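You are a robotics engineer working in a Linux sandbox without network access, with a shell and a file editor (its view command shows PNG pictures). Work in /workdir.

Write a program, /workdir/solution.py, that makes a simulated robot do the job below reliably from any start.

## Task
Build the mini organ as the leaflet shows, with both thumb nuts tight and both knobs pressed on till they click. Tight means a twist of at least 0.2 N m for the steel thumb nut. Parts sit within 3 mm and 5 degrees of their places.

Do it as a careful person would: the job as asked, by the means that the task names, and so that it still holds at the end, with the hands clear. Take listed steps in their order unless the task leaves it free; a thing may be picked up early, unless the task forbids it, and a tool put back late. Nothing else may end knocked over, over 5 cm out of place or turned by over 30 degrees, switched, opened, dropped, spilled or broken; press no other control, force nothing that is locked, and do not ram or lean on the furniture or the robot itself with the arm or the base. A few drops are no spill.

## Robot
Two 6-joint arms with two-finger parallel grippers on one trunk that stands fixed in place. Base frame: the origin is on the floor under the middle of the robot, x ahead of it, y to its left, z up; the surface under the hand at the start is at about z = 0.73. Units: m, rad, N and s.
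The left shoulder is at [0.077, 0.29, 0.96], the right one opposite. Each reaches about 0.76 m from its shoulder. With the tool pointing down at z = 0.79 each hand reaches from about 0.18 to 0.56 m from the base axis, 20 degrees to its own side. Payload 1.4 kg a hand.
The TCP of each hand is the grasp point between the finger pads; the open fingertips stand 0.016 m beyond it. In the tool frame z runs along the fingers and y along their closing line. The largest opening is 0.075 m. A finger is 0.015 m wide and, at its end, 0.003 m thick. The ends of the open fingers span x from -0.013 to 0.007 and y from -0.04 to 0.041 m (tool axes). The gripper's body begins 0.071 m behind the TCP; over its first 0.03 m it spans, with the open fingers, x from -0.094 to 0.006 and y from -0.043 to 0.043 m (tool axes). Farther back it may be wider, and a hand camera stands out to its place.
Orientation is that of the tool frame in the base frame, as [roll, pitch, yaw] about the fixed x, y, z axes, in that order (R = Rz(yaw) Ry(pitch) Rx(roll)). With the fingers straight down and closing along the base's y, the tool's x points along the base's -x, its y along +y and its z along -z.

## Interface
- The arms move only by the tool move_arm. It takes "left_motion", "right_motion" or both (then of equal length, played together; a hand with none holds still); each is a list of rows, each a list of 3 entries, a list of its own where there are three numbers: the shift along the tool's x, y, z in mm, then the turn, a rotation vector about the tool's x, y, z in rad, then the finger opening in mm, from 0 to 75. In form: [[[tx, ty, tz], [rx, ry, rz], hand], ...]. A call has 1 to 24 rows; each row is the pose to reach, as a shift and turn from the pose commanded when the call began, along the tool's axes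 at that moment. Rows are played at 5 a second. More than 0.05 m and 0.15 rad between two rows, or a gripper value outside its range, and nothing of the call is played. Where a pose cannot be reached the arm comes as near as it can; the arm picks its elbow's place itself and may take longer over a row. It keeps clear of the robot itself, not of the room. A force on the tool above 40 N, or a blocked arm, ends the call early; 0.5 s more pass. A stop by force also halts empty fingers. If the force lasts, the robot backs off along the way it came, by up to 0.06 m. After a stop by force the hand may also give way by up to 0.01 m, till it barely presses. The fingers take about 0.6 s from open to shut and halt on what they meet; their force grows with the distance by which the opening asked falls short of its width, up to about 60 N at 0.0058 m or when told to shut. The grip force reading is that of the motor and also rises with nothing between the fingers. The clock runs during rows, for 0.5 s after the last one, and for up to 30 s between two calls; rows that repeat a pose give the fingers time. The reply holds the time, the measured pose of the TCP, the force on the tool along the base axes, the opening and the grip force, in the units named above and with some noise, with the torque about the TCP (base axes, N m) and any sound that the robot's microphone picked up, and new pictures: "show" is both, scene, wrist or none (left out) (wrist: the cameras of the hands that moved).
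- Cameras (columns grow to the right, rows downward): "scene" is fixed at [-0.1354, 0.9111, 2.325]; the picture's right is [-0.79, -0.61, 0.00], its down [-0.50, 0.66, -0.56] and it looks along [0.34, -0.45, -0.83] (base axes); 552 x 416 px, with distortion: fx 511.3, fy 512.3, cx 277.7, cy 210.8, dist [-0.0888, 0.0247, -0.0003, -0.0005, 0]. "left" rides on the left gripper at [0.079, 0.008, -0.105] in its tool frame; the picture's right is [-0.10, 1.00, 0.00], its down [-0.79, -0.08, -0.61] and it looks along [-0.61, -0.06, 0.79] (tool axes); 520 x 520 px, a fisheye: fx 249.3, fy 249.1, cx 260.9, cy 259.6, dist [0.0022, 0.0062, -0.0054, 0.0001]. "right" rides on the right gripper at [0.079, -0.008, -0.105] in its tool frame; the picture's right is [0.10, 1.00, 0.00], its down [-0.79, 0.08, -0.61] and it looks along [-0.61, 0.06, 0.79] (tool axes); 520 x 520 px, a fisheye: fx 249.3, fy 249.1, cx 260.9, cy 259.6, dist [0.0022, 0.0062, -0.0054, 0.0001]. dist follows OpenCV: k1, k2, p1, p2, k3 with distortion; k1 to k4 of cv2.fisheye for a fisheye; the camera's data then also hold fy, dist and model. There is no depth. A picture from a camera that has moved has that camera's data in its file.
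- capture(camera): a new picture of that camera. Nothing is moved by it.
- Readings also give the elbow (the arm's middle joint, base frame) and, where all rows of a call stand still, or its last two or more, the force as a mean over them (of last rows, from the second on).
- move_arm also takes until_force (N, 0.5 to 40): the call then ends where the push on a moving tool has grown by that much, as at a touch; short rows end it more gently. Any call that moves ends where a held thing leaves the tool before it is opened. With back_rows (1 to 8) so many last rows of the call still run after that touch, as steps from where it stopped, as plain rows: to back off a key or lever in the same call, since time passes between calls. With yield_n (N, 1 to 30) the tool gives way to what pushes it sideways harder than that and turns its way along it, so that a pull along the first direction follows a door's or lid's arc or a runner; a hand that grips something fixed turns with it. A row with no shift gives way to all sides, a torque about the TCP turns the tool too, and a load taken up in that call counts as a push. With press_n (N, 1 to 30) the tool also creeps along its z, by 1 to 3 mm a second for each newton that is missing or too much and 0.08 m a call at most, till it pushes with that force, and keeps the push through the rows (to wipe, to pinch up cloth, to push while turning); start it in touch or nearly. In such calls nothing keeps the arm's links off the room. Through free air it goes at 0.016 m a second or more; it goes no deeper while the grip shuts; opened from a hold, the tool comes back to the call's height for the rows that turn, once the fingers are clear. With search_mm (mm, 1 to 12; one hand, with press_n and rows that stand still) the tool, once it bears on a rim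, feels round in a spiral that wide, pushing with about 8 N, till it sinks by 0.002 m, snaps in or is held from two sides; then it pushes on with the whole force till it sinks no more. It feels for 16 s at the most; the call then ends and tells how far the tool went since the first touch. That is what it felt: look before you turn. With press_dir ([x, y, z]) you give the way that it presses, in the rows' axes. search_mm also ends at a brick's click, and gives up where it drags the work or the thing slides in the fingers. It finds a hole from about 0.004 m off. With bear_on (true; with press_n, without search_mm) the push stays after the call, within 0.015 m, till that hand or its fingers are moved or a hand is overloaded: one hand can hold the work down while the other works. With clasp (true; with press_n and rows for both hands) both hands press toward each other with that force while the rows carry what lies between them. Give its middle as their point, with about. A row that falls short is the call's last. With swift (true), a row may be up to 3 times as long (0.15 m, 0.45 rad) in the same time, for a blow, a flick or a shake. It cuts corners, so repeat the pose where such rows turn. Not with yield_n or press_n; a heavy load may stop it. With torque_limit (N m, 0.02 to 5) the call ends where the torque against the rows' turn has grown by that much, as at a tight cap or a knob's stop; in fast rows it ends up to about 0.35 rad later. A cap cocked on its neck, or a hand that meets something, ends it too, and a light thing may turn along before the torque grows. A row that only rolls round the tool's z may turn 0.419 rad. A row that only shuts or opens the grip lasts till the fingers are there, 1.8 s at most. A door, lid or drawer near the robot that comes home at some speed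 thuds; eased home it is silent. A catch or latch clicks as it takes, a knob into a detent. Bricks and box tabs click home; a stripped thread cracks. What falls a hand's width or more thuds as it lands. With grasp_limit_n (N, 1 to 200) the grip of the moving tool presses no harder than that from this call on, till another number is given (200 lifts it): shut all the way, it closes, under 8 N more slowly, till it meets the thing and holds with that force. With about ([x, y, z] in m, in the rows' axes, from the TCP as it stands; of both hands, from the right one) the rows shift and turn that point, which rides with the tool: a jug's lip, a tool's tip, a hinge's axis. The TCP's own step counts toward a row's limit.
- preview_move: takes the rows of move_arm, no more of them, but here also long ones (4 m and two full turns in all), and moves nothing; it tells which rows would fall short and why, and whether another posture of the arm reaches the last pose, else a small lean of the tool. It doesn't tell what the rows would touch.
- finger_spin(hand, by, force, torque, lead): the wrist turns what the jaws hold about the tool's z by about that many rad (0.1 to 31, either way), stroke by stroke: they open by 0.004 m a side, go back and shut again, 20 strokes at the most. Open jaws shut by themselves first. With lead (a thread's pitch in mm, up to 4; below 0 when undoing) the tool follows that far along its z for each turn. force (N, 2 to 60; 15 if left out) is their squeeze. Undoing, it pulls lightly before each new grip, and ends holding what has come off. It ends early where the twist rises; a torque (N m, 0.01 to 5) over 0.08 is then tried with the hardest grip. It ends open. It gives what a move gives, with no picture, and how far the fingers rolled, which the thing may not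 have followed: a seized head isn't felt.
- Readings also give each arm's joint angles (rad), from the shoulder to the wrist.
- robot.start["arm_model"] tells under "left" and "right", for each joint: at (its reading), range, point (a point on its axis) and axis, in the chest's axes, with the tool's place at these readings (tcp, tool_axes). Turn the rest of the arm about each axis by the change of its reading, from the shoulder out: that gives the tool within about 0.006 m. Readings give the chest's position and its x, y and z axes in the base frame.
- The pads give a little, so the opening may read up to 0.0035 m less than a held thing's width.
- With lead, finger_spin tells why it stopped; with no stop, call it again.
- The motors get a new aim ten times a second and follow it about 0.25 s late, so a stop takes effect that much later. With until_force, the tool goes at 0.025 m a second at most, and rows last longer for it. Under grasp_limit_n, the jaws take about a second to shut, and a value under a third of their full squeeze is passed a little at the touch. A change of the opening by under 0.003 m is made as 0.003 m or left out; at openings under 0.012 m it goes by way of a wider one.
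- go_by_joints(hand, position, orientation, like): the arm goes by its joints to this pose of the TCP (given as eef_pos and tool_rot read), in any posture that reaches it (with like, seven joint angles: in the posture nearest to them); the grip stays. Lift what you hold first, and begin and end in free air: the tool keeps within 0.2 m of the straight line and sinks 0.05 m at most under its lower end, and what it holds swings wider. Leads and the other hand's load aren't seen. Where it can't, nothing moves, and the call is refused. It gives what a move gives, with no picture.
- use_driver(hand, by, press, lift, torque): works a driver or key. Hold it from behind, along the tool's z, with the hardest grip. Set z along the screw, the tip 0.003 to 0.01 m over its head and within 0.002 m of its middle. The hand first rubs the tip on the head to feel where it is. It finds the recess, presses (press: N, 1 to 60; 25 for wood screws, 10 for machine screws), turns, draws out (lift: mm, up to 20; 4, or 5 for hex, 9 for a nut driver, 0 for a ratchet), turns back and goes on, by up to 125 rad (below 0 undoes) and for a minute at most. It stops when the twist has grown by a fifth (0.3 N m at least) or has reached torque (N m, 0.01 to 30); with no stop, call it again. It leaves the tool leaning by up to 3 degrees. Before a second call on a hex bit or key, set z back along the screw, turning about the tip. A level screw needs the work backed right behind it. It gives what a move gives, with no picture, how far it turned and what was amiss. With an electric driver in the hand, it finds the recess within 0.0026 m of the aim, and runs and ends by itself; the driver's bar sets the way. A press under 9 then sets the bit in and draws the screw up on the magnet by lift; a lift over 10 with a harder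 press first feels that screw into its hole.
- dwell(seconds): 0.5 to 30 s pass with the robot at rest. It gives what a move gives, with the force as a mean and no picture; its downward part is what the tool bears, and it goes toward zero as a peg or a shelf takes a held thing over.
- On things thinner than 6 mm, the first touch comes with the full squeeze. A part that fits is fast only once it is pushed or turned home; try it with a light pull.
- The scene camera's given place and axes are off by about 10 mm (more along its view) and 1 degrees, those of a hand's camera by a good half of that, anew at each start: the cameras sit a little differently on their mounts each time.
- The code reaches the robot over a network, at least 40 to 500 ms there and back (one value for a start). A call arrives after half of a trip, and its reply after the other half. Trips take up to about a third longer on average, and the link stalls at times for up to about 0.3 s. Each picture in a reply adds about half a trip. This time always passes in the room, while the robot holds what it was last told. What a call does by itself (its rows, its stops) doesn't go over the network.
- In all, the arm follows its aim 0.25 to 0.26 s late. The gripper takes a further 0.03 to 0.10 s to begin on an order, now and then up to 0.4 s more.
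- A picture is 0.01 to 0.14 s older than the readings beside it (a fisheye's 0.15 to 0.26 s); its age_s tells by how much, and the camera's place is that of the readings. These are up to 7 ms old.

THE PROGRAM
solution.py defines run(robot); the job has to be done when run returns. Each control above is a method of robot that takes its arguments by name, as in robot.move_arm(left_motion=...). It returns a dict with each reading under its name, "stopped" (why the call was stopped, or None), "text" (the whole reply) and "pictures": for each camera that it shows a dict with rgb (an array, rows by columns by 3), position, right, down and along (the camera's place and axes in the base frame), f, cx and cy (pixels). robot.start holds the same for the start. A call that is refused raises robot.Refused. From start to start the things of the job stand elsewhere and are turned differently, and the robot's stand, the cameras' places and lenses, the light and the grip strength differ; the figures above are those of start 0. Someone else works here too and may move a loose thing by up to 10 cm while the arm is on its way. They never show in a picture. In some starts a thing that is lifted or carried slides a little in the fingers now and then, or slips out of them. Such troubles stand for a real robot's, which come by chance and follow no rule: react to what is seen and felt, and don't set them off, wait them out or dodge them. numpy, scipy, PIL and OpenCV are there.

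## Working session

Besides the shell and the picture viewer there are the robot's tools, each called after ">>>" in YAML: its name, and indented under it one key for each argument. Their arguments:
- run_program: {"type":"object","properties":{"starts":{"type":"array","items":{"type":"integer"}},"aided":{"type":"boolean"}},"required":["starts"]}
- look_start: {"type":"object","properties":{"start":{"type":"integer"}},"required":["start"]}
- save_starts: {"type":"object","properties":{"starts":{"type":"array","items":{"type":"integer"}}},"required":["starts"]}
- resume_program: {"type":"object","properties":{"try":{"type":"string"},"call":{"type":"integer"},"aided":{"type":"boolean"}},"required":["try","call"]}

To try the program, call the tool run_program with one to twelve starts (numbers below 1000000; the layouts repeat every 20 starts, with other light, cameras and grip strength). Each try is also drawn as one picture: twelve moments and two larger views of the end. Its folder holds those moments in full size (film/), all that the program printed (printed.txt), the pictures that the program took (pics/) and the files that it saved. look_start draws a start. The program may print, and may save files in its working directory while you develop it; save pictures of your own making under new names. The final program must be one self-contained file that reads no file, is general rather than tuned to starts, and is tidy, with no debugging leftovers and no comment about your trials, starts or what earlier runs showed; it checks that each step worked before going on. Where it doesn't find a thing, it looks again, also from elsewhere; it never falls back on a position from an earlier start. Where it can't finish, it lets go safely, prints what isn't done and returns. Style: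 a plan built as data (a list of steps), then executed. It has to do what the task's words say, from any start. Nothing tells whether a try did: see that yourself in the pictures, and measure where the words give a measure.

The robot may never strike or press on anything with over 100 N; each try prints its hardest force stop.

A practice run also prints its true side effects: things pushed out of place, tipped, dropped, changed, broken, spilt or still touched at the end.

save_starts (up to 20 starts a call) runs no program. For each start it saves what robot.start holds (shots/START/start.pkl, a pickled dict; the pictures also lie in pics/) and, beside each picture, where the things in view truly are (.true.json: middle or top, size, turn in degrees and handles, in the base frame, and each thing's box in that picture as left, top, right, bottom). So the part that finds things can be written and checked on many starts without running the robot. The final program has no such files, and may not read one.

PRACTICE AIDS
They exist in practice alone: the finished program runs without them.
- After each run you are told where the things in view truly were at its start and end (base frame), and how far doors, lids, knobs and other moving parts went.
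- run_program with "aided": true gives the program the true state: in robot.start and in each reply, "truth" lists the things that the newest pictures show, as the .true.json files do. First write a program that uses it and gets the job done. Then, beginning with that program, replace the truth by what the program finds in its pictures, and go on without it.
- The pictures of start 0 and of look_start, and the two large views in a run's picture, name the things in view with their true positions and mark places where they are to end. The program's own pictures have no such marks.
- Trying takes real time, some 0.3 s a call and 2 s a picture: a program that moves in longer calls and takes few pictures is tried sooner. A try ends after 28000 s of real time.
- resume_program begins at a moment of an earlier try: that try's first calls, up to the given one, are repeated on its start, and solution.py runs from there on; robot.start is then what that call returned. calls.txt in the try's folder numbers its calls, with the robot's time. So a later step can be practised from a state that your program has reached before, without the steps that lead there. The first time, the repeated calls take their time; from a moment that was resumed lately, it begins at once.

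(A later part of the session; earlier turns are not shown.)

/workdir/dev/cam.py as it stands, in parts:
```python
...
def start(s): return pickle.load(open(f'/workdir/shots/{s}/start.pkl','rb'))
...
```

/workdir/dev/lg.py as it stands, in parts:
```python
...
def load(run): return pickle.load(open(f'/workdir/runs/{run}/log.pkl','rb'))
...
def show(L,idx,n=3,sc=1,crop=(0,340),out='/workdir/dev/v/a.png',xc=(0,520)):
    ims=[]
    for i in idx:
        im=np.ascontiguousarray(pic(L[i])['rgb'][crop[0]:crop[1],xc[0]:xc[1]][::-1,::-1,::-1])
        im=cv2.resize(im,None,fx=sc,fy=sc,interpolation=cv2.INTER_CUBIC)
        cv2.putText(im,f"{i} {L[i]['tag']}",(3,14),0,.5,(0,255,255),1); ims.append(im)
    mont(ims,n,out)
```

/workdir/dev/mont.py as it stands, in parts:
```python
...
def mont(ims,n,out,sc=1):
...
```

```bash
cd /workdir && cat dev/exlib.py dev/fitcase.py dev/lg.py dev/cam.py dev/mont.py
```

```text
import numpy as np, cv2, pickle
from scipy.spatial.transform import Rotation as Rot
np.set_printoptions(precision=4,suppress=True,linewidth=200)
DOWN=np.diag([-1.,1,-1])
def Rz(a): return Rot.from_euler('z',a).as_matrix()
def Ry(a): return Rot.from_euler('y',a).as_matrix()
def Rx(a): return Rot.from_euler('x',a).as_matrix()
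def ori(yaw=0,pitch=0,roll=0): return Rz(np.radians(yaw))@Ry(-np.radians(pitch))@Rx(np.radians(roll))@DOWN
class Arm:
    def __init__(s,robot,h,log):
        s.r=robot;s.h=h;s.last=robot.start;s.log=log
        s.p,s.R=s.read(); s.g=75.
    def read(s,d=None):
        d=d or s.last
        return np.array(d[s.h+'_eef_pos']),Rot.from_euler('xyz',d[s.h+'_tool_rot']).as_matrix()
    def rows(s,p,R,g=None,step=.04,hold=0):
        g=s.g if g is None else g
        dp=s.R.T@(np.array(p)-s.p); dr=Rot.from_matrix(s.R.T@R).as_rotvec()
        n=int(max(1,np.ceil(np.linalg.norm(dp)/step),np.ceil(np.linalg.norm(dr)/.13)))
        return [[(dp*1000*min(1,k/n)).tolist(),(dr*min(1,k/n)).tolist(),g] for k in range(1,n+1+hold)]
    def go(s,p,R,g=None,step=.04,hold=0,tag='',**kw):
        rows=s.rows(p,R,g,step,hold)
        d=s.r.move_arm(**{s.h+'_motion':rows},**kw)
        s.p=np.array(p,float);s.R=R;s.g=rows[-1][2];s.last=d
        mp,mR=s.read()
        print(tag,s.h,'cmd',s.p,'err mm',np.round((mp-s.p)*1000,1),'deg',np.round(np.degrees(Rot.from_matrix(mR@R.T).as_rotvec()),2),'F',d[s.h+'_contact_force'],'gap',d[s.h+'_finger_gap'],d['stopped'])
        s.log.append(dict(tag=tag,h=s.h,p=s.p.copy(),R=R.copy(),d=dict(d)))
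        return d
class Kin:
    def __init__(s,start,h):
        m=start['arm_model'][h]; use=[0,1,3,4,5,6]
        C=np.array(start['chest position']); 
        s.at=np.array(m['at'])[use]; s.lim=np.array(m['range'])[use]
        s.pt=np.array(m['point'])[use]+C; s.ax=np.array(m['axis'])[use]; s.ax/=np.linalg.norm(s.ax,axis=1)[:,None]
        s.tcp=np.array(m['tcp'])+C; s.R0=Rot.from_matrix(np.array(m['tool_axes']).T).as_matrix()
    def fk(s,q,jac=False):
        R=np.eye(3);t=np.zeros(3);A=[];P=[]
        for a,p,d in zip(s.ax,s.pt,q-s.at):
            A.append(R@a);P.append(R@p+t)
            Q=cv2.Rodrigues(a*d)[0]
            t=R@(p-Q@p)+t;R=R@Q
        x=R@s.tcp+t
        if jac:
            A=np.array(A);return x,R@s.R0,np.vstack([np.cross(A,x-np.array(P)).T,A.T])
        return x,R@s.R0
    def ik(s,p,R,q=None):
        q=s.at.copy() if q is None else q.copy()
        for i in range(60):
            x,Q,J=s.fk(q,True)
            e=np.r_[p-x,0.3*cv2.Rodrigues(R@Q.T)[0].ravel()]; J[3:]*=.3
            n=np.linalg.norm(e)
            if n<1e-5: break
            dq=J.T@np.linalg.solve(J@J.T+(1e-6+0.02*n*n+1e-3*n)*np.eye(6),e)
            q+=dq*min(1,.4/np.abs(dq).max())
            q=np.clip(q,s.lim[:,0],s.lim[:,1]); q[2]=max(q[2],0.45)
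        return q,n
import numpy as np, cv2, pickle,sys
from scipy.spatial import ConvexHull
from scipy.spatial.transform import Rotation
exec(open('../src/10_geometry.py').read())
from lg import *
import cam
np.set_printoptions(precision=2,suppress=True,linewidth=200)
def proj(p,Y):
    r=np.hypot(Y[:,0],Y[:,1])+1e-9; th=np.arctan2(r,Y[:,2]); k=p['dist']
    td=th*(1+k[0]*th**2+k[1]*th**4+k[2]*th**6+k[3]*th**8)
    return np.c_[p['cx']+p['f']*td*Y[:,0]/r,p['cy']+p['fy']*td*Y[:,1]/r]
def campose(p): return pose(np.array(p['position'])*1000,Rotation.from_matrix(cam.axes(p)).as_matrix())
P0=dict(xb=92,xf=-92,yo=118,yi=94.5,zr=42,zf=36,xs=32,floor=12,rail0=39,rail1=51,zrail=20,lip0=-91,lip1=-86,zlip=24,back=86,back1=92,zback=42,rib=-28,ribd=9.2,ribw=1.3,riby=70.5,zrib=15,sx=62,sy=106,sr=3,px=73,py=66,pr=5,pz=16)
def case(P):
    g=type('g',(),P); S=[]
    for s in (1,-1):
        S+=[box((g.xs,g.xb),(s*g.yi,s*g.yo),(0,g.zr),'wood'),box((g.xf,g.xs),(s*g.yi,s*g.yo),(0,g.zf),'wood')]
        for d in (1,-1): S+=[box((g.rib+d*g.ribd-g.ribw,g.rib+d*g.ribd+g.ribw),(s*g.riby,s*g.yi),(g.floor,g.zrib),'black')]
        S+=[post(g.sx,s*g.sy,[(g.zr,g.sr),(60,g.sr),(62,1.8)],'steel',12),post(g.px,s*g.py,[(g.floor,g.pr),(g.pz,g.pr)],'black',12)]
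    S+=[box((g.xf,g.xb),(-g.yi,g.yi),(0,g.floor),'floor'),box((g.rail0,g.rail1),(-g.yi,g.yi),(g.floor,g.zrail),'felt'),box((g.lip0,g.lip1),(-g.yi,g.yi),(g.floor,g.zlip),'red'),box((g.back,g.back1),(-g.yi,g.yi),(g.floor,g.zback),'grey')]
    return S
def search(p,uv,n,R,mask=None):
    im=p.setdefault('f32',cv2.GaussianBlur(p['rgb'].astype(np.float32),(0,0),.6))
    s=np.arange(-R-1,R+1.01,.5); t=np.c_[-n[:,1],n[:,0]]
    pr=0
    for o in (-1.5,0,1.5):
        xy=(uv[:,None]+n[:,None]*s[None,:,None]+o*t[:,None]).astype(np.float32)
        pr=pr+cv2.remap(im,xy[...,0],xy[...,1],cv2.INTER_CUBIC)/3
    g=np.linalg.norm(pr[:,2:]-pr[:,:-2],axis=2); s=s[1:-1]
    pk=(g[:,1:-1]>=g[:,2:])&(g[:,1:-1]>g[:,:-2])
    sc=np.where(pk,np.sqrt(g[:,1:-1])*np.exp(-.5*(s[1:-1]/R)**2),0)
    k=sc.argmax(1)+1;i=np.arange(len(k))
    a,b,c=g[i,k-1],g[i,k],g[i,k+1]
    d=s[k]+.25*(a-c)/np.minimum(a-2*b+c,-1e-6)
    return np.where(sc.max(1)>0,d,0),np.where(sc.max(1)>0,b,0)
def fingermask():
    m=np.zeros((520,520),np.uint8); cv2.circle(m,(260,260),275,1,-1)
    cv2.fillPoly(m,[np.array([(192,226),(212,226),(216,370),(268,370),(268,340),(330,335),(324,216),(345,212),(425,290),(445,340),(380,520),(180,520),(100,340)])],0)
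    m[:4]=0;m[-4:]=0;m[:,:4]=0;m[:,-4:]=0
    return m
FM=fingermask()
def observe(p,T,sh,R,mask=FM):
    Ti=inverse(T); idx,out=sh.edges_seen(T[:3,3])
    uv=proj(p,apply(Ti,sh.points[idx])); ok=(uv>0).all(1)&(uv<519).all(1)
    ok[ok]=mask[uv[ok,1].astype(int),uv[ok,0].astype(int)]>0
    idx=idx[ok];uv=uv[ok]
    t=unit(proj(p,apply(Ti,sh.points[idx]+.1*sh.along[idx]))-uv); n=np.c_[-t[:,1],t[:,0]]
    d,g=search(p,uv,n,R)
    return idx,uv,n,d,g
def jac(p,T,X,uv,n):
    return np.array([((proj(p,apply(inverse(nudged(T,e)),X))-uv)*n).sum(1)/e.sum() for e in np.diag([.01]*3+[1e-4]*3)]).T
def fit(p,T,sh,Rs=(14,14,10,10,7,7,5,5,3,3,2,2)):
    for R in Rs:
        idx,uv,n,d,g=observe(p,T,sh,R); J=jac(p,T,sh.points[idx],uv,n); x=np.zeros(6)
        for _ in range(5):
            w=np.minimum(g/8,1)**2/(1+((d-J@x)/(R/4))**2)**2
            x=np.linalg.solve(J.T@(J*w[:,None])+np.diag([.1]*3+[100]*3)*R,J.T@(w*d))
        T=nudged(T,x)
    return T,np.mean((abs(d)<.7)&(g>3)),len(d)
def overlay(p,items,sc=2,crop=(0,360),xc=(0,520),mask=FM):
    im=cv2.resize(np.ascontiguousarray((255*(p['rgb'][...,::-1]/255.)**.7).astype(np.uint8)),None,fx=sc,fy=sc,interpolation=cv2.INTER_CUBIC)
    for T,sh in items:
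        idx,uv,n,d,g=observe(p,T,sh,2,mask)
        for q,dd,gg in zip(uv,d,g):
            cv2.circle(im,tuple(np.round(((q+.5)*sc-.5)*8).astype(int)),8,(0,255,0) if abs(dd)<.7 and gg>3 else (255,0,255),-1,cv2.LINE_AA,3)
    return np.ascontiguousarray(im[int(crop[0]*sc):int(crop[1]*sc),int(xc[0]*sc):int(xc[1]*sc)][::-1,::-1])
if __name__=='__main__':
    L=load('004_start11'); sh=Shape(case(P0)); C=shift(385,123,738); res={}
    for i in [1]+list(range(12,35)):
        p=pic(L[i]); T0=inverse(C)@campose(p); tcp=np.array(L[i]['d']['left_eef_pos'])*1000-C[:3,3]
        best=None
        for a in ((-2,-2,-1),(0,0,0),(-3,-4,-1),(0,-3,0),(-3,0,0)):
            T=pose(tcp)@turn(*np.radians(a))@pose(-tcp)@T0
            r=fit(p,T,sh)
            if best is None or r[1]>best[1]: best=r
        T=best[0];res[i]=T;E=T@inverse(T0)
        print(i,L[i]['tag'],round(best[1],2),best[2],'rot',np.degrees(rotvec(E)),'tcp',apply(E,tcp)-tcp)
    pickle.dump(res,open('poses11.pkl','wb'))
    mont([overlay(pic(L[i]),[(res[i],sh)],1.8,(0,300)) for i in (14,20,26,32)],2,'v/a.png')
import pickle,cv2,numpy as np,sys
from mont import mont
def load(run): return pickle.load(open(f'/workdir/runs/{run}/log.pkl','rb'))
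def pic(l): return l['d']['pictures'][l['h']]
def show(L,idx,n=3,sc=1,crop=(0,340),out='/workdir/dev/v/a.png',xc=(0,520)):
    ims=[]
    for i in idx:
        im=np.ascontiguousarray(pic(L[i])['rgb'][crop[0]:crop[1],xc[0]:xc[1]][::-1,::-1,::-1])
        im=cv2.resize(im,None,fx=sc,fy=sc,interpolation=cv2.INTER_CUBIC)
        cv2.putText(im,f"{i} {L[i]['tag']}",(3,14),0,.5,(0,255,255),1); ims.append(im)
    mont(ims,n,out)
import numpy as np, cv2, json, pickle
def axes(p): return np.array([p['right'],p['down'],p['along']],float).T
def K(p): return np.array([[p['f'],0,p['cx']],[0,p['fy'],p['cy']],[0,0,1.]])
def rays(p,uv):
    uv=np.asarray(uv,float).reshape(-1,1,2)
    if p['model']=='fisheye':
        m=np.stack([(uv[:,0,0]-p['cx'])/p['f'],(uv[:,0,1]-p['cy'])/p['fy']],1)
        td=np.linalg.norm(m,axis=1)+1e-12; t=td.copy(); k=p['dist']
        for _ in range(10): t=td/(1+k[0]*t**2+k[1]*t**4+k[2]*t**6+k[3]*t**8)
        d=np.c_[m/td[:,None]*np.sin(t)[:,None],np.cos(t)]
    else:
        m=cv2.undistortPoints(uv,K(p),np.array(p['dist'],float))[:,0]
        d=np.c_[m,np.ones(len(m))]; d/=np.linalg.norm(d,axis=1)[:,None]
    return d@axes(p).T
def onz(p,uv,z):
    d=rays(p,uv); o=np.array(p['position']); return o+d*((z-o[2])/d[:,2])[:,None]
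def start(s): return pickle.load(open(f'/workdir/shots/{s}/start.pkl','rb'))
def truth(s):
    T={}
    for c in ['scene','left','right']:
        for x in json.load(open(f'/workdir/shots/{s}/pics/000_{c}.true.json'))['things']:
            T[(x['name'],tuple(x['centre']))]=x
    return list(T.values())
import cv2,numpy as np,sys
def mont(ims,n,out,sc=1):
    ims=[cv2.imread(i) if isinstance(i,str) else i for i in ims]
    h=max(i.shape[0] for i in ims);w=max(i.shape[1] for i in ims)
    r=(len(ims)+n-1)//n
    M=np.zeros((r*h,n*w,3),np.uint8)
    for k,i in enumerate(ims):
        M[k//n*h:k//n*h+i.shape[0],k%n*w:k%n*w+i.shape[1]]=i
    if sc!=1: M=cv2.resize(M,None,fx=sc,fy=sc,interpolation=cv2.INTER_CUBIC if sc>1 else cv2.INTER_AREA)
    cv2.imwrite(out,M)
if __name__=='__main__':
    mont(sys.argv[4:],int(sys.argv[2]),sys.argv[1],float(sys.argv[3]))
```

```bash
cd /workdir && cat dev/fitcase2.py dev/fing2.py; cat solution.py
```

```text
from fitcase import *
from exlib import Kin
from scipy.optimize import least_squares
np.set_printoptions(precision=2,suppress=True,linewidth=200)
def toolpose(d,h): return pose(np.array(d[h+'_eef_pos'])*1000,Rotation.from_euler('xyz',d[h+'_tool_rot']).as_matrix())
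def joints(d,h): return np.array(d[h+'_joint angles'])[[0,1,3,4,5,6]]
def refine(views,make,P,free,Rs=(3,2,2,1.5),prior=None,spacing=3.):
    # views: list of [p,T]
    for R in Rs:
        S=make(P); sh=Shape(S,spacing)
        # motion of each sample point per unit parameter
        dX={}
        for k in free:
            S2=make({**P,k:P[k]+.01}); D=np.zeros_like(sh.points)
            for j,(a,b) in enumerate(zip(S,S2)):
                if np.allclose(a.corners,b.corners,atol=1e-7): continue
                m=np.flatnonzero(sh.owner==j); dv=(b.corners-a.corners)/.01
                for e in a.edges:
                    u=e[1]-e[0]; s=(sh.points[m]-e[0])@u/(u@u); on=np.linalg.norm(sh.points[m]-e[0]-s[:,None]*u,axis=1)<1e-6
                    i0=np.argmin(np.linalg.norm(a.corners-e[0],axis=1));i1=np.argmin(np.linalg.norm(a.corners-e[1],axis=1))
                    D[m[on]]=np.outer(1-s[on],dv[i0])+np.outer(s[on],dv[i1])
            dX[k]=D
        N=6*len(views)+len(free);Js=[];ds=[];gs=[]
        for v,(p,T) in enumerate(views):
            idx,uv,n,d,g=observe(p,T,sh,R); J=np.zeros((len(d),N)); J[:,6*v:6*v+6]=jac(p,T,sh.points[idx],uv,n)
            for j,k in enumerate(free): J[:,6*len(views)+j]=((proj(p,apply(inverse(T),sh.points[idx]+.01*dX[k][idx]))-uv)*n).sum(1)/.01
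            Js.append(J);ds.append(d);gs.append(g)
        J=np.vstack(Js);d=np.concatenate(ds);g=np.concatenate(gs);x=np.zeros(N)
        reg=np.r_[np.tile(prior if prior is not None else [.01]*3+[10]*3,len(views)),[.3]*len(free)]
        for _ in range(6):
            w=np.minimum(g/8,1)**2/(1+((d-J@x)/(R/3))**2)**2
            H=J.T@(J*w[:,None])+np.diag(reg); x=np.linalg.solve(H,J.T@(w*d))
        for v in range(len(views)): views[v][1]=nudged(views[v][1],x[6*v:6*v+6])
        for j,k in enumerate(free): P[k]+=x[6*len(views)+j]
        print('rms',np.sqrt((w*d*d).sum()/w.sum()).round(3),'inl',np.mean((abs(d)<.7)&(g>3)).round(3))
    sd=np.sqrt(np.diag(np.linalg.inv(H)))[6*len(views):]
    print({k:(round(float(P[k]),2),round(float(s),2)) for k,s in zip(free,sd)})
    return P
if __name__=='__main__':
    L=load('004_start11'); K=Kin(cam.start(11),'left'); C=shift(385,123,738); res=pickle.load(open('poses11.pkl','rb'))
    def fk(q):
        x,R=K.fk(q); return pose(x*1000,R)
    def pred(x,i):
        d=L[i]['d'];q=joints(d,'left')
        return nudged(np.eye(4),x[12:18])@fk(q+x[:6])@inverse(fk(q))@nudged(campose(pic(L[i])),x[6:12])
    sig=np.r_[[.03]*6,[4]*3,[.01]*3,[3]*3,[.003]*3]
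    def solve(good):
        s=least_squares(lambda x:np.r_[np.concatenate([offset(pred(x*sig,i),C@res[i])*[1,1,1,200,200,200] for i in good]),x*.5],np.zeros(18),loss='soft_l1')
        return s.x*sig
    x=solve([1,15,18,21,24,25,26,27,28,29,30,31,33,34]); sh=Shape(case(P0))
    for i in res: res[i]=fit(pic(L[i]),inverse(C)@pred(x,i),sh,(7,7,5,5,3,3,2,2))[0]
    views=[[pic(L[i]),res[i]] for i in res]
    P=refine(views,case,dict(P0),[k for k in P0 if k not in('xb','yo','floor')],(4,3,3,2,2,1.5))
    for i,v in zip(res,views): res[i]=v[1]
    pickle.dump(res,open('poses11b.pkl','wb'))
    x=solve(list(res)); print(np.degrees(x[:6]),x[6:9],np.degrees(x[9:12]),x[12:15],np.degrees(x[15:]))
    for i in res:
        E=C@res[i]@inverse(pred(x,i)); t=toolpose(L[i]['d'],'left')[:3,3]
        print(i,joints(L[i]['d'],'left'),np.sign(joints(L[i]['d'],'left')-joints(L[i-1]['d'],'left')).astype(int),np.degrees(rotvec(E)),apply(E,t)-t)
    sh=Shape(case(P))
    mont([overlay(pic(L[i]),[(res[i],sh)],1.8,(0,300)) for i in (14,20,26,32)],2,'v/a.png')
from fitcase2 import *
F0=dict(f0=5,b0=-2,i0=0,o0=2.5,z1=-10,f1=6,b1=-30,i1=1,o1=7,z2=-50,f2=5,b2=-68,i2=3,o2=24,z3=-58,i3=4,z4=-64,rack=-45,zk=6,bk=-14)
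def fingers(P,gap,side):
    g=type('g',(),P);S=[]
    lv=[(16,g.f0,g.b0,g.i0,g.o0),(g.z1,g.f1,g.b1,g.i1,g.o1),(g.z2,g.f2,g.b2,g.i2,g.o2),(g.z3,g.f2,g.b2,g.i2,g.o2)]
    for s in (1,-1):
        for a,b in zip(lv,lv[1:]):
            S.append(Solid([(x,s*(gap/2+y),l[0]) for l in (a,b) for x in l[1:3] for y in l[3:]],'f'))
    S.append(box((g.f2,-30),(side*(gap/2+g.rack),side*(gap/2+g.o2)),(g.z3,g.z4),'f'))
    S.append(box((-22,-70),(-46,46),(-60,-100),'b',False))
    return S
ALL=np.ones((520,520),np.uint8)
if __name__=='__main__':
  views=[];mounts=[];M0s=[]
  for run in ('005_start12','003_start14','004_start11','005_start4'):
    L=load(run)
    for h in ('left','right'):
        ls=[l for l in L if l['h']==h and l['d'].get('pictures',{}).get(h) and h+'_eef_pos' in l['d']]
        M=inverse(toolpose(ls[0]['d'],h))@campose(pic(ls[0]));M0s.append(M);side=1 if h=='left' else -1
        if run=='005_start12': vs=[(pic(l),l['d'][h+'_finger_gap']*1000) for l in ls[:4]]
        else: vs=[(dict(pic(ls[0]),rgb=np.max([pic(l)['rgb'] for l in ls],0)),75)]
        M,s,n=fit(vs[0][0],M,Shape(fingers(F0,75,side)),()) if 0 else (M,0,0)
        sh=Shape(fingers(F0,75,side));p=vs[0][0]
        for R in (25,20,15,12,8,6,4,3):
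            idx,uv,n,d,g=observe(p,M,sh,R,ALL);J=jac(p,M,sh.points[idx],uv,n);x=np.zeros(6)
            for _ in range(5):
                w=np.minimum(g/25,1)**2/(1+((d-J@x)/(R/3))**2)**2;Q=np.diag([1]*3+[1e5]*3)*R;x=np.linalg.solve(J.T@(J*w[:,None])+Q,J.T@(w*d)-Q@offset(M0s[-1],M))
            M=nudged(M,x)
        views+=[(p,g,side,len(mounts)) for p,g in vs];mounts.append(M)
  P=dict(F0);free=[k for k in F0 if k not in('i3','zk','bk','f1')]
  for R in (5,4,3,3,2,2):
    N=6*len(mounts)+len(free);Js=[];ds=[];gs=[]
    for p,gap,side,m in views:
        S=fingers(P,gap,side);sh=Shape(S,1.5);T=mounts[m]
        idx,uv,n,d,g=observe(p,T,sh,R,ALL);J=np.zeros((len(d),N));J[:,6*m:6*m+6]=jac(p,T,sh.points[idx],uv,n)
        for jj,k in enumerate(free):
            S2=fingers({**P,k:P[k]+.01},gap,side);D=np.zeros_like(sh.points)
            for j,(a,b) in enumerate(zip(S,S2)):
                if np.allclose(a.corners,b.corners,atol=1e-7,rtol=0): continue
                mm=np.flatnonzero(sh.owner==j); dv=(b.corners-a.corners)/.01
                for e in a.edges:
                    u=e[1]-e[0]; s=(sh.points[mm]-e[0])@u/(u@u); on=np.linalg.norm(sh.points[mm]-e[0]-s[:,None]*u,axis=1)<1e-6
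                    i0=np.argmin(np.linalg.norm(a.corners-e[0],axis=1));i1=np.argmin(np.linalg.norm(a.corners-e[1],axis=1))
                    D[mm[on]]=np.outer(1-s[on],dv[i0])+np.outer(s[on],dv[i1])
            J[:,6*len(mounts)+jj]=((proj(p,apply(inverse(T),sh.points[idx]+.01*D[idx]))-uv)*n).sum(1)/.01
        Js.append(J);ds.append(d);gs.append(g)
    J=np.vstack(Js);d=np.concatenate(ds);g=np.concatenate(gs);x=np.zeros(N)
    reg=np.r_[np.tile([.1]*3+[3e4]*3,len(mounts)),[.3]*len(free)];e0=np.r_[np.concatenate([offset(a,b) for a,b in zip(M0s,mounts)]),np.zeros(len(free))]
    for _ in range(6):
        w=np.minimum(g/25,1)**2/(1+((d-J@x)/(R/3))**2)**2;H=J.T@(J*w[:,None])+np.diag(reg);x=np.linalg.solve(H,J.T@(w*d)-reg*e0)
    for v in range(len(mounts)): mounts[v]=nudged(mounts[v],x[6*v:6*v+6])
    for j,k in enumerate(free): P[k]+=x[6*len(mounts)+j]
    print(np.sqrt((w*d*d).sum()/w.sum()))
  print({k:round(float(P[k]),2) for k in free})
  for a,b in zip(M0s,mounts): print(b[:3,3]-a[:3,3],np.degrees(rotvec(b@inverse(a))))
  mont([overlay(p,[(mounts[m],Shape(fingers(P,gap,side),2))],2.2,(200,400),(80,460),ALL) for p,gap,side,m in [views[i] for i in (0,3,10,13)]],2,'v/a.png')
import numpy as np, cv2, pickle
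from scipy.spatial.transform import Rotation as Rot
np.set_printoptions(precision=4,suppress=True,linewidth=200)
DOWN=np.diag([-1.,1,-1])
def Rz(a): return Rot.from_euler('z',a).as_matrix()
def Ry(a): return Rot.from_euler('y',a).as_matrix()
def Rx(a): return Rot.from_euler('x',a).as_matrix()
def ori(yaw=0,pitch=0,roll=0): return Rz(np.radians(yaw))@Ry(-np.radians(pitch))@Rx(np.radians(roll))@DOWN
class Arm:
    def __init__(s,robot,h,log):
        s.r=robot;s.h=h;s.last=robot.start;s.log=log
        s.p,s.R=s.read(); s.g=75.
    def read(s,d=None):
        d=d or s.last
        return np.array(d[s.h+'_eef_pos']),Rot.from_euler('xyz',d[s.h+'_tool_rot']).as_matrix()
    def rows(s,p,R,g=None,step=.04,hold=0):
        g=s.g if g is None else g
        dp=s.R.T@(np.array(p)-s.p); dr=Rot.from_matrix(s.R.T@R).as_rotvec()
        n=int(max(1,np.ceil(np.linalg.norm(dp)/step),np.ceil(np.linalg.norm(dr)/.13)))
        return [[(dp*1000*min(1,k/n)).tolist(),(dr*min(1,k/n)).tolist(),g] for k in range(1,n+1+hold)]
    def go(s,p,R,g=None,step=.04,hold=0,tag='',**kw):
        rows=s.rows(p,R,g,step,hold)
        d=s.r.move_arm(**{s.h+'_motion':rows},**kw)
        s.p=np.array(p,float);s.R=R;s.g=rows[-1][2];s.last=d
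        mp,mR=s.read()
        print(tag,s.h,'cmd',s.p,'err mm',np.round((mp-s.p)*1000,1),'deg',np.round(np.degrees(Rot.from_matrix(mR@R.T).as_rotvec()),2),'F',d[s.h+'_contact_force'],'gap',d[s.h+'_finger_gap'],d['stopped'])
        s.log.append(dict(tag=tag,h=s.h,p=s.p.copy(),R=R.copy(),d=dict(d)))
        return d
class Kin:
    def __init__(s,start,h):
        m=start['arm_model'][h]; use=[0,1,3,4,5,6]
        C=np.array(start['chest position']); 
        s.at=np.array(m['at'])[use]; s.lim=np.array(m['range'])[use]
        s.pt=np.array(m['point'])[use]+C; s.ax=np.array(m['axis'])[use]; s.ax/=np.linalg.norm(s.ax,axis=1)[:,None]
        s.tcp=np.array(m['tcp'])+C; s.R0=Rot.from_matrix(np.array(m['tool_axes']).T).as_matrix()
    def fk(s,q,jac=False):
        R=np.eye(3);t=np.zeros(3);A=[];P=[]
        for a,p,d in zip(s.ax,s.pt,q-s.at):
            A.append(R@a);P.append(R@p+t)
            Q=cv2.Rodrigues(a*d)[0]
            t=R@(p-Q@p)+t;R=R@Q
        x=R@s.tcp+t
        if jac:
            A=np.array(A);return x,R@s.R0,np.vstack([np.cross(A,x-np.array(P)).T,A.T])
        return x,R@s.R0
    def ik(s,p,R,q=None):
        q=s.at.copy() if q is None else q.copy()
        for i in range(60):
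            x,Q,J=s.fk(q,True)
            e=np.r_[p-x,0.3*cv2.Rodrigues(R@Q.T)[0].ravel()]; J[3:]*=.3
            n=np.linalg.norm(e)
            if n<1e-5: break
            dq=J.T@np.linalg.solve(J@J.T+(1e-6+0.02*n*n+1e-3*n)*np.eye(6),e)
            q+=dq*min(1,.4/np.abs(dq).max())
            q=np.clip(q,s.lim[:,0],s.lim[:,1]); q[2]=max(q[2],0.45)
        return q,n
def run(robot):
    log=[]
    L=Arm(robot,'left',log);R=Arm(robot,'right',log)
    cx,cy=0.535,0.073
    try:
        R.go([0.40,-0.10,0.95],ori(60,35),step=.02)
        L.go([cx-0.03,cy+0.106,0.86],ori(0,15),g=50.,step=.02,hold=2,show='both')
        R.go([0.47,-0.02,0.97],ori(80,45),step=.01,hold=2,show='wrist')
        L.go([cx-0.03,cy+0.106,0.775],ori(0,15),step=.008,hold=2,show='wrist')
        L.go(L.p,L.R,g=0.,hold=3,show='wrist',grasp_limit_n=30)
        for k in range(4):
            L.go(L.p-[.02,0,0],L.R,step=.003,hold=2,until_force=25)
        L.go(L.p,L.R,g=45.,hold=3,show='both')
        L.go(L.p+[0,0,.08],L.R,step=.01)
        L.go([0.45,0.17,0.86],ori(0,0),step=.01)
        R.go([0.40,0.02,1.0],ori(90,35),step=.01,hold=3,show='wrist')
        R.go([0.37,0.06,1.04],ori(90,10),step=.01,hold=3,show='wrist')
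    finally:
        pickle.dump(log,open('log.pkl','wb'))
```

View /workdir/start0/pics/000_scene.png

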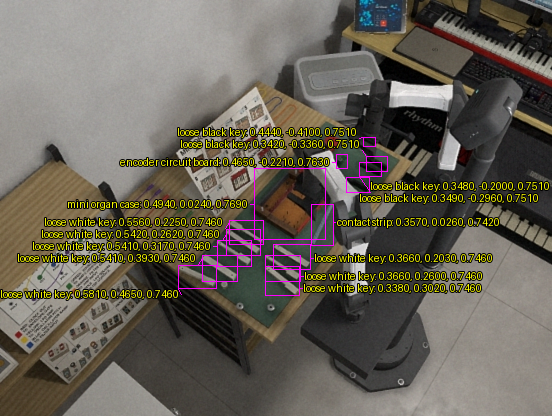

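```bash
cd /workdir/dev && python -c "
from lg import *
L=load('004_start11')
show(L,[20,26,32,38,45,49,52,59,65],3,1.15)
"; python - <<'E'
import json
for c in ['scene','left','right']:
    for x in json.load(open(f'/workdir/shots/0/pics/000_{c}.true.json'))['things']: print(c,{k:v for k,v in x.items() if k!='box'})
E
```

```text
scene {'name': 'mini organ case', 'centre': [0.494, 0.024, 0.769], 'size': [0.236, 0.184, 0.062], 'yaw': -89.0, 'tilt': 0, 'foot_top_z': [0.738, 0.8]}
scene {'name': 'loose white key', 'centre': [0.542, 0.262, 0.746], 'size': [0.022, 0.14, 0.016], 'yaw': -90.0, 'tilt': 0, 'foot_top_z': [0.738, 0.754]}
scene {'name': 'loose white key', 'centre': [0.366, 0.26, 0.746], 'size': [0.022, 0.14, 0.016], 'yaw': -89.0, 'tilt': 0, 'foot_top_z': [0.738, 0.754]}
scene {'name': 'loose white key', 'centre': [0.581, 0.465, 0.746], 'size': [0.022, 0.14, 0.016], 'yaw': -78.0, 'tilt': 0, 'foot_top_z': [0.738, 0.754]}
scene {'name': 'loose white key', 'centre': [0.366, 0.203, 0.746], 'size': [0.022, 0.14, 0.016], 'yaw': -88.0, 'tilt': 0, 'foot_top_z': [0.738, 0.754]}
scene {'name': 'loose white key', 'centre': [0.541, 0.317, 0.746], 'size': [0.022, 0.14, 0.016], 'yaw': -88.0, 'tilt': 0, 'foot_top_z': [0.738, 0.754]}
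scene {'name': 'loose white key', 'centre': [0.556, 0.225, 0.746], 'size': [0.022, 0.14, 0.016], 'yaw': 91.0, 'tilt': 0, 'foot_top_z': [0.738, 0.754]}
scene {'name': 'loose white key', 'centre': [0.338, 0.302, 0.746], 'size': [0.022, 0.14, 0.016], 'yaw': -94.0, 'tilt': 0, 'foot_top_z': [0.738, 0.754]}
scene {'name': 'loose white key', 'centre': [0.541, 0.393, 0.746], 'size': [0.022, 0.14, 0.016], 'yaw': 92.0, 'tilt': 0, 'foot_top_z': [0.738, 0.754]}
scene {'name': 'loose black key', 'centre': [0.35, -0.122, 0.751], 'size': [0.011, 0.094, 0.027], 'yaw': -139.0, 'tilt': 0, 'foot_top_z': [0.738, 0.765]}
scene {'name': 'loose black key', 'centre': [0.348, -0.2, 0.751], 'size': [0.011, 0.094, 0.027], 'yaw': -88.0, 'tilt': 0, 'foot_top_z': [0.738, 0.765]}
scene {'name': 'loose black key', 'centre': [0.342, -0.336, 0.751], 'size': [0.011, 0.094, 0.027], 'yaw': -92.0, 'tilt': 0, 'foot_top_z': [0.738, 0.765]}
scene {'name': 'loose black key', 'centre': [0.349, -0.296, 0.751], 'size': [0.011, 0.094, 0.027], 'yaw': -87.0, 'tilt': 0, 'foot_top_z': [0.738, 0.765]}
scene {'name': 'loose black key', 'centre': [0.444, -0.41, 0.751], 'size': [0.011, 0.094, 0.027], 'yaw': -89.0, 'tilt': 0, 'foot_top_z': [0.738, 0.765]}
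scene {'name': 'contact strip', 'centre': [0.357, 0.026, 0.742], 'size': [0.185, 0.014, 0.008], 'yaw': -77.0, 'tilt': 0, 'foot_top_z': [0.738, 0.746]}
scene {'name': 'encoder circuit board', 'centre': [0.465, -0.221, 0.763], 'size': [0.15, 0.022, 0.05], 'yaw': -89.0, 'tilt': 0, 'foot_top_z': [0.738, 0.788]}
left {'name': 'mini organ case', 'centre': [0.494, 0.024, 0.769], 'size': [0.236, 0.184, 0.062], 'yaw': -89.0, 'tilt': 0, 'foot_top_z': [0.738, 0.8]}
left {'name': 'loose white key', 'centre': [0.542, 0.262, 0.746], 'size': [0.022, 0.14, 0.016], 'yaw': -90.0, 'tilt': 0, 'foot_top_z': [0.738, 0.754]}
left {'name': 'loose white key', 'centre': [0.366, 0.26, 0.746], 'size': [0.022, 0.14, 0.016], 'yaw': -89.0, 'tilt': 0, 'foot_top_z': [0.738, 0.754]}
left {'name': 'loose white key', 'centre': [0.581, 0.465, 0.746], 'size': [0.022, 0.14, 0.016], 'yaw': -78.0, 'tilt': 0, 'foot_top_z': [0.738, 0.754]}
left {'name': 'loose white key', 'centre': [0.366, 0.203, 0.746], 'size': [0.022, 0.14, 0.016], 'yaw': -88.0, 'tilt': 0, 'foot_top_z': [0.738, 0.754]}
left {'name': 'loose white key', 'centre': [0.541, 0.317, 0.746], 'size': [0.022, 0.14, 0.016], 'yaw': -88.0, 'tilt': 0, 'foot_top_z': [0.738, 0.754]}
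left {'name': 'loose white key', 'centre': [0.556, 0.225, 0.746], 'size': [0.022, 0.14, 0.016], 'yaw': 91.0, 'tilt': 0, 'foot_top_z': [0.738, 0.754]}
left {'name': 'loose white key', 'centre': [0.338, 0.302, 0.746], 'size': [0.022, 0.14, 0.016], 'yaw': -94.0, 'tilt': 0, 'foot_top_z': [0.738, 0.754]}
left {'name': 'loose white key', 'centre': [0.541, 0.393, 0.746], 'size': [0.022, 0.14, 0.016], 'yaw': 92.0, 'tilt': 0, 'foot_top_z': [0.738, 0.754]}
left {'name': 'loose black key', 'centre': [0.35, -0.122, 0.751], 'size': [0.011, 0.094, 0.027], 'yaw': -139.0, 'tilt': 0, 'foot_top_z': [0.738, 0.765]}
left {'name': 'loose black key', 'centre': [0.348, -0.2, 0.751], 'size': [0.011, 0.094, 0.027], 'yaw': -88.0, 'tilt': 0, 'foot_top_z': [0.738, 0.765]}
left {'name': 'loose black key', 'centre': [0.342, -0.336, 0.751], 'size': [0.011, 0.094, 0.027], 'yaw': -92.0, 'tilt': 0, 'foot_top_z': [0.738, 0.765]}
left {'name': 'loose black key', 'centre': [0.349, -0.296, 0.751], 'size': [0.011, 0.094, 0.027], 'yaw': -87.0, 'tilt': 0, 'foot_top_z': [0.738, 0.765]}
left {'name': 'loose black key', 'centre': [0.444, -0.41, 0.751], 'size': [0.011, 0.094, 0.027], 'yaw': -89.0, 'tilt': 0, 'foot_top_z': [0.738, 0.765]}
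left {'name': 'contact strip', 'centre': [0.357, 0.026, 0.742], 'size': [0.185, 0.014, 0.008], 'yaw': -77.0, 'tilt': 0, 'foot_top_z': [0.738, 0.746]}
left {'name': 'encoder circuit board', 'centre': [0.465, -0.221, 0.763], 'size': [0.15, 0.022, 0.05], 'yaw': -89.0, 'tilt': 0, 'foot_top_z': [0.738, 0.788]}
right {'name': 'mini organ case', 'centre': [0.494, 0.024, 0.769], 'size': [0.236, 0.184, 0.062], 'yaw': -89.0, 'tilt': 0, 'foot_top_z': [0.738, 0.8]}
right {'name': 'loose white key', 'centre': [0.542, 0.262, 0.746], 'size': [0.022, 0.14, 0.016], 'yaw': -90.0, 'tilt': 0, 'foot_top_z': [0.738, 0.754]}
right {'name': 'loose white key', 'centre': [0.366, 0.26, 0.746], 'size': [0.022, 0.14, 0.016], 'yaw': -89.0, 'tilt': 0, 'foot_top_z': [0.738, 0.754]}
right {'name': 'loose white key', 'centre': [0.581, 0.465, 0.746], 'size': [0.022, 0.14, 0.016], 'yaw': -78.0, 'tilt': 0, 'foot_top_z': [0.738, 0.754]}
right {'name': 'loose white key', 'centre': [0.366, 0.203, 0.746], 'size': [0.022, 0.14, 0.016], 'yaw': -88.0, 'tilt': 0, 'foot_top_z': [0.738, 0.754]}
right {'name': 'loose white key', 'centre': [0.541, 0.317, 0.746], 'size': [0.022, 0.14, 0.016], 'yaw': -88.0, 'tilt': 0, 'foot_top_z': [0.738, 0.754]}
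right {'name': 'loose white key', 'centre': [0.556, 0.225, 0.746], 'size': [0.022, 0.14, 0.016], 'yaw': 91.0, 'tilt': 0, 'foot_top_z': [0.738, 0.754]}
right {'name': 'loose white key', 'centre': [0.338, 0.302, 0.746], 'size': [0.022, 0.14, 0.016], 'yaw': -94.0, 'tilt': 0, 'foot_top_z': [0.738, 0.754]}
right {'name': 'loose white key', 'centre': [0.541, 0.393, 0.746], 'size': [0.022, 0.14, 0.016], 'yaw': 92.0, 'tilt': 0, 'foot_top_z': [0.738, 0.754]}
right {'name': 'loose black key', 'centre': [0.35, -0.122, 0.751], 'size': [0.011, 0.094, 0.027], 'yaw': -139.0, 'tilt': 0, 'foot_top_z': [0.738, 0.765]}
right {'name': 'loose black key', 'centre': [0.348, -0.2, 0.751], 'size': [0.011, 0.094, 0.027], 'yaw': -88.0, 'tilt': 0, 'foot_top_z': [0.738, 0.765]}
right {'name': 'loose black key', 'centre': [0.342, -0.336, 0.751], 'size': [0.011, 0.094, 0.027], 'yaw': -92.0, 'tilt': 0, 'foot_top_z': [0.738, 0.765]}
right {'name': 'loose black key', 'centre': [0.349, -0.296, 0.751], 'size': [0.011, 0.094, 0.027], 'yaw': -87.0, 'tilt': 0, 'foot_top_z': [0.738, 0.765]}
right {'name': 'loose black key', 'centre': [0.444, -0.41, 0.751], 'size': [0.011, 0.094, 0.027], 'yaw': -89.0, 'tilt': 0, 'foot_top_z': [0.738, 0.765]}
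right {'name': 'contact strip', 'centre': [0.357, 0.026, 0.742], 'size': [0.185, 0.014, 0.008], 'yaw': -77.0, 'tilt': 0, 'foot_top_z': [0.738, 0.746]}
right {'name': 'encoder circuit board', 'centre': [0.465, -0.221, 0.763], 'size': [0.15, 0.022, 0.05], 'yaw': -89.0, 'tilt': 0, 'foot_top_z': [0.738, 0.788]}
```

View /workdir/dev/v/a.png

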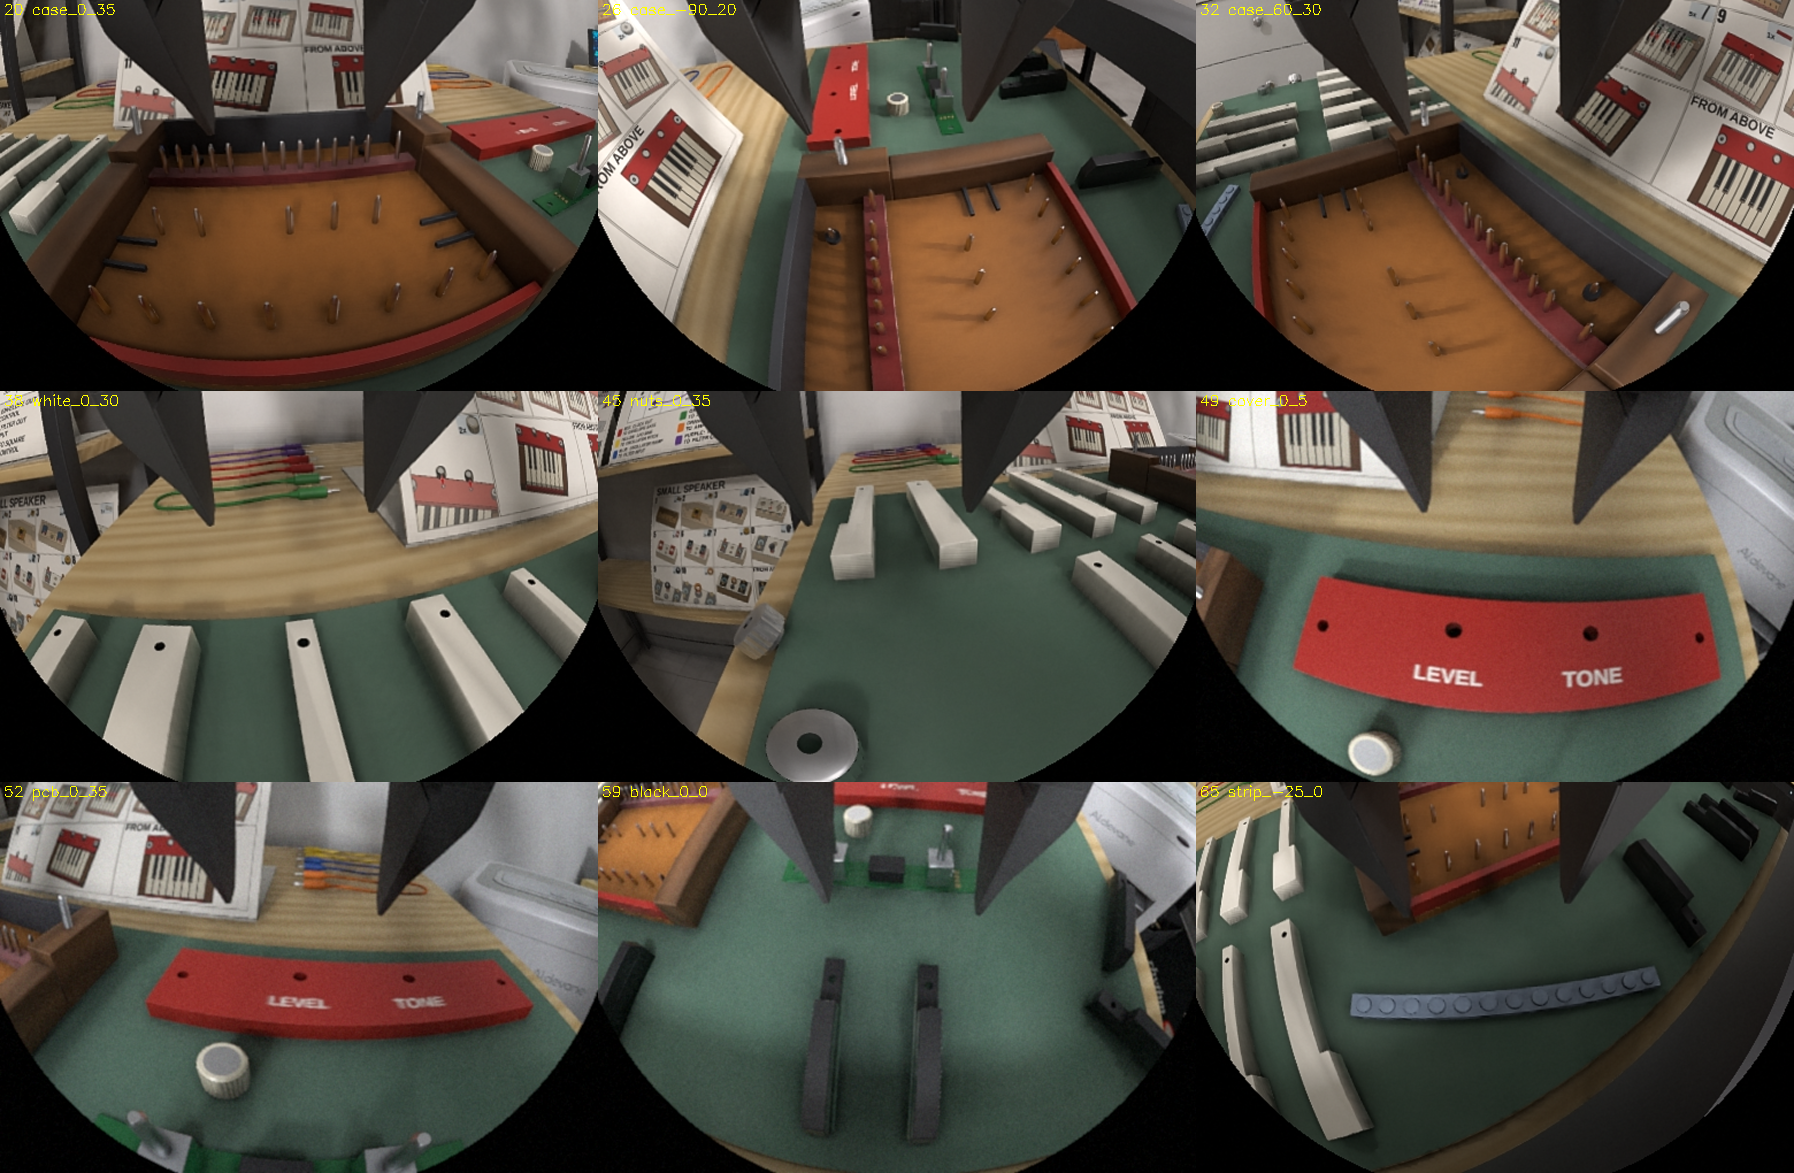

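```bash
cd /workdir/dev && python -c "
import cam,cv2,numpy as np
from mont import mont
ims=[]
for s in range(20):
    d=cam.start(s)
    h='left' if s%2 else 'right'
    im=np.ascontiguousarray(d['pictures'][h]['rgb'][30:330,60:460][::-1,::-1,::-1]); cv2.putText(im,str(s),(3,14),0,.5,(0,255,255),1); ims.append(im)
mont(ims,5,'v/a.png')
np.set_printoptions(precision=3,suppress=True)
m=cam.start(0)['arm_model']['left']
for k in m: print(k,np.array(m[k]).round(3).tolist())
"
```

```text
at [0.536, 0.266, 0.0, 1.438, 1.437, 1.566, 0.533]
range [[-2.583, 3.019], [-1.536, 2.059], [0.0, 0.0], [0.035, 3.054], [-1.536, 1.536], [0.035, 3.107], [-2.059, 2.059]]
point [[0.06, 0.3, -0.041], [0.077, 0.29, 0.0], [0.077, 0.29, 0.0], [0.137, 0.254, 0.255], [0.352, 0.126, 0.282], [0.387, 0.106, 0.208], [0.353, 0.126, 0.172]]
axis [[0.0, 0.0, -1.0], [0.51, 0.86, 0.0], [0.0, 0.0, 0.0], [0.51, 0.86, 0.0], [0.51, 0.86, 0.0], [0.86, -0.51, 0.001], [0.001, 0.005, 1.0]]Traceback (most recent call last):
  File "<string>", line 12, in <module>
    for k in m: print(k,np.array(m[k]).round(3).tolist())
                        ~~~~~~~~~~~~~~~~~~~~^^^
numpy._core._exceptions._UFuncOutputCastingError: Cannot cast ufunc 'multiply' output from dtype('float64') to dtype('bool') with casting rule 'same_kind'
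```

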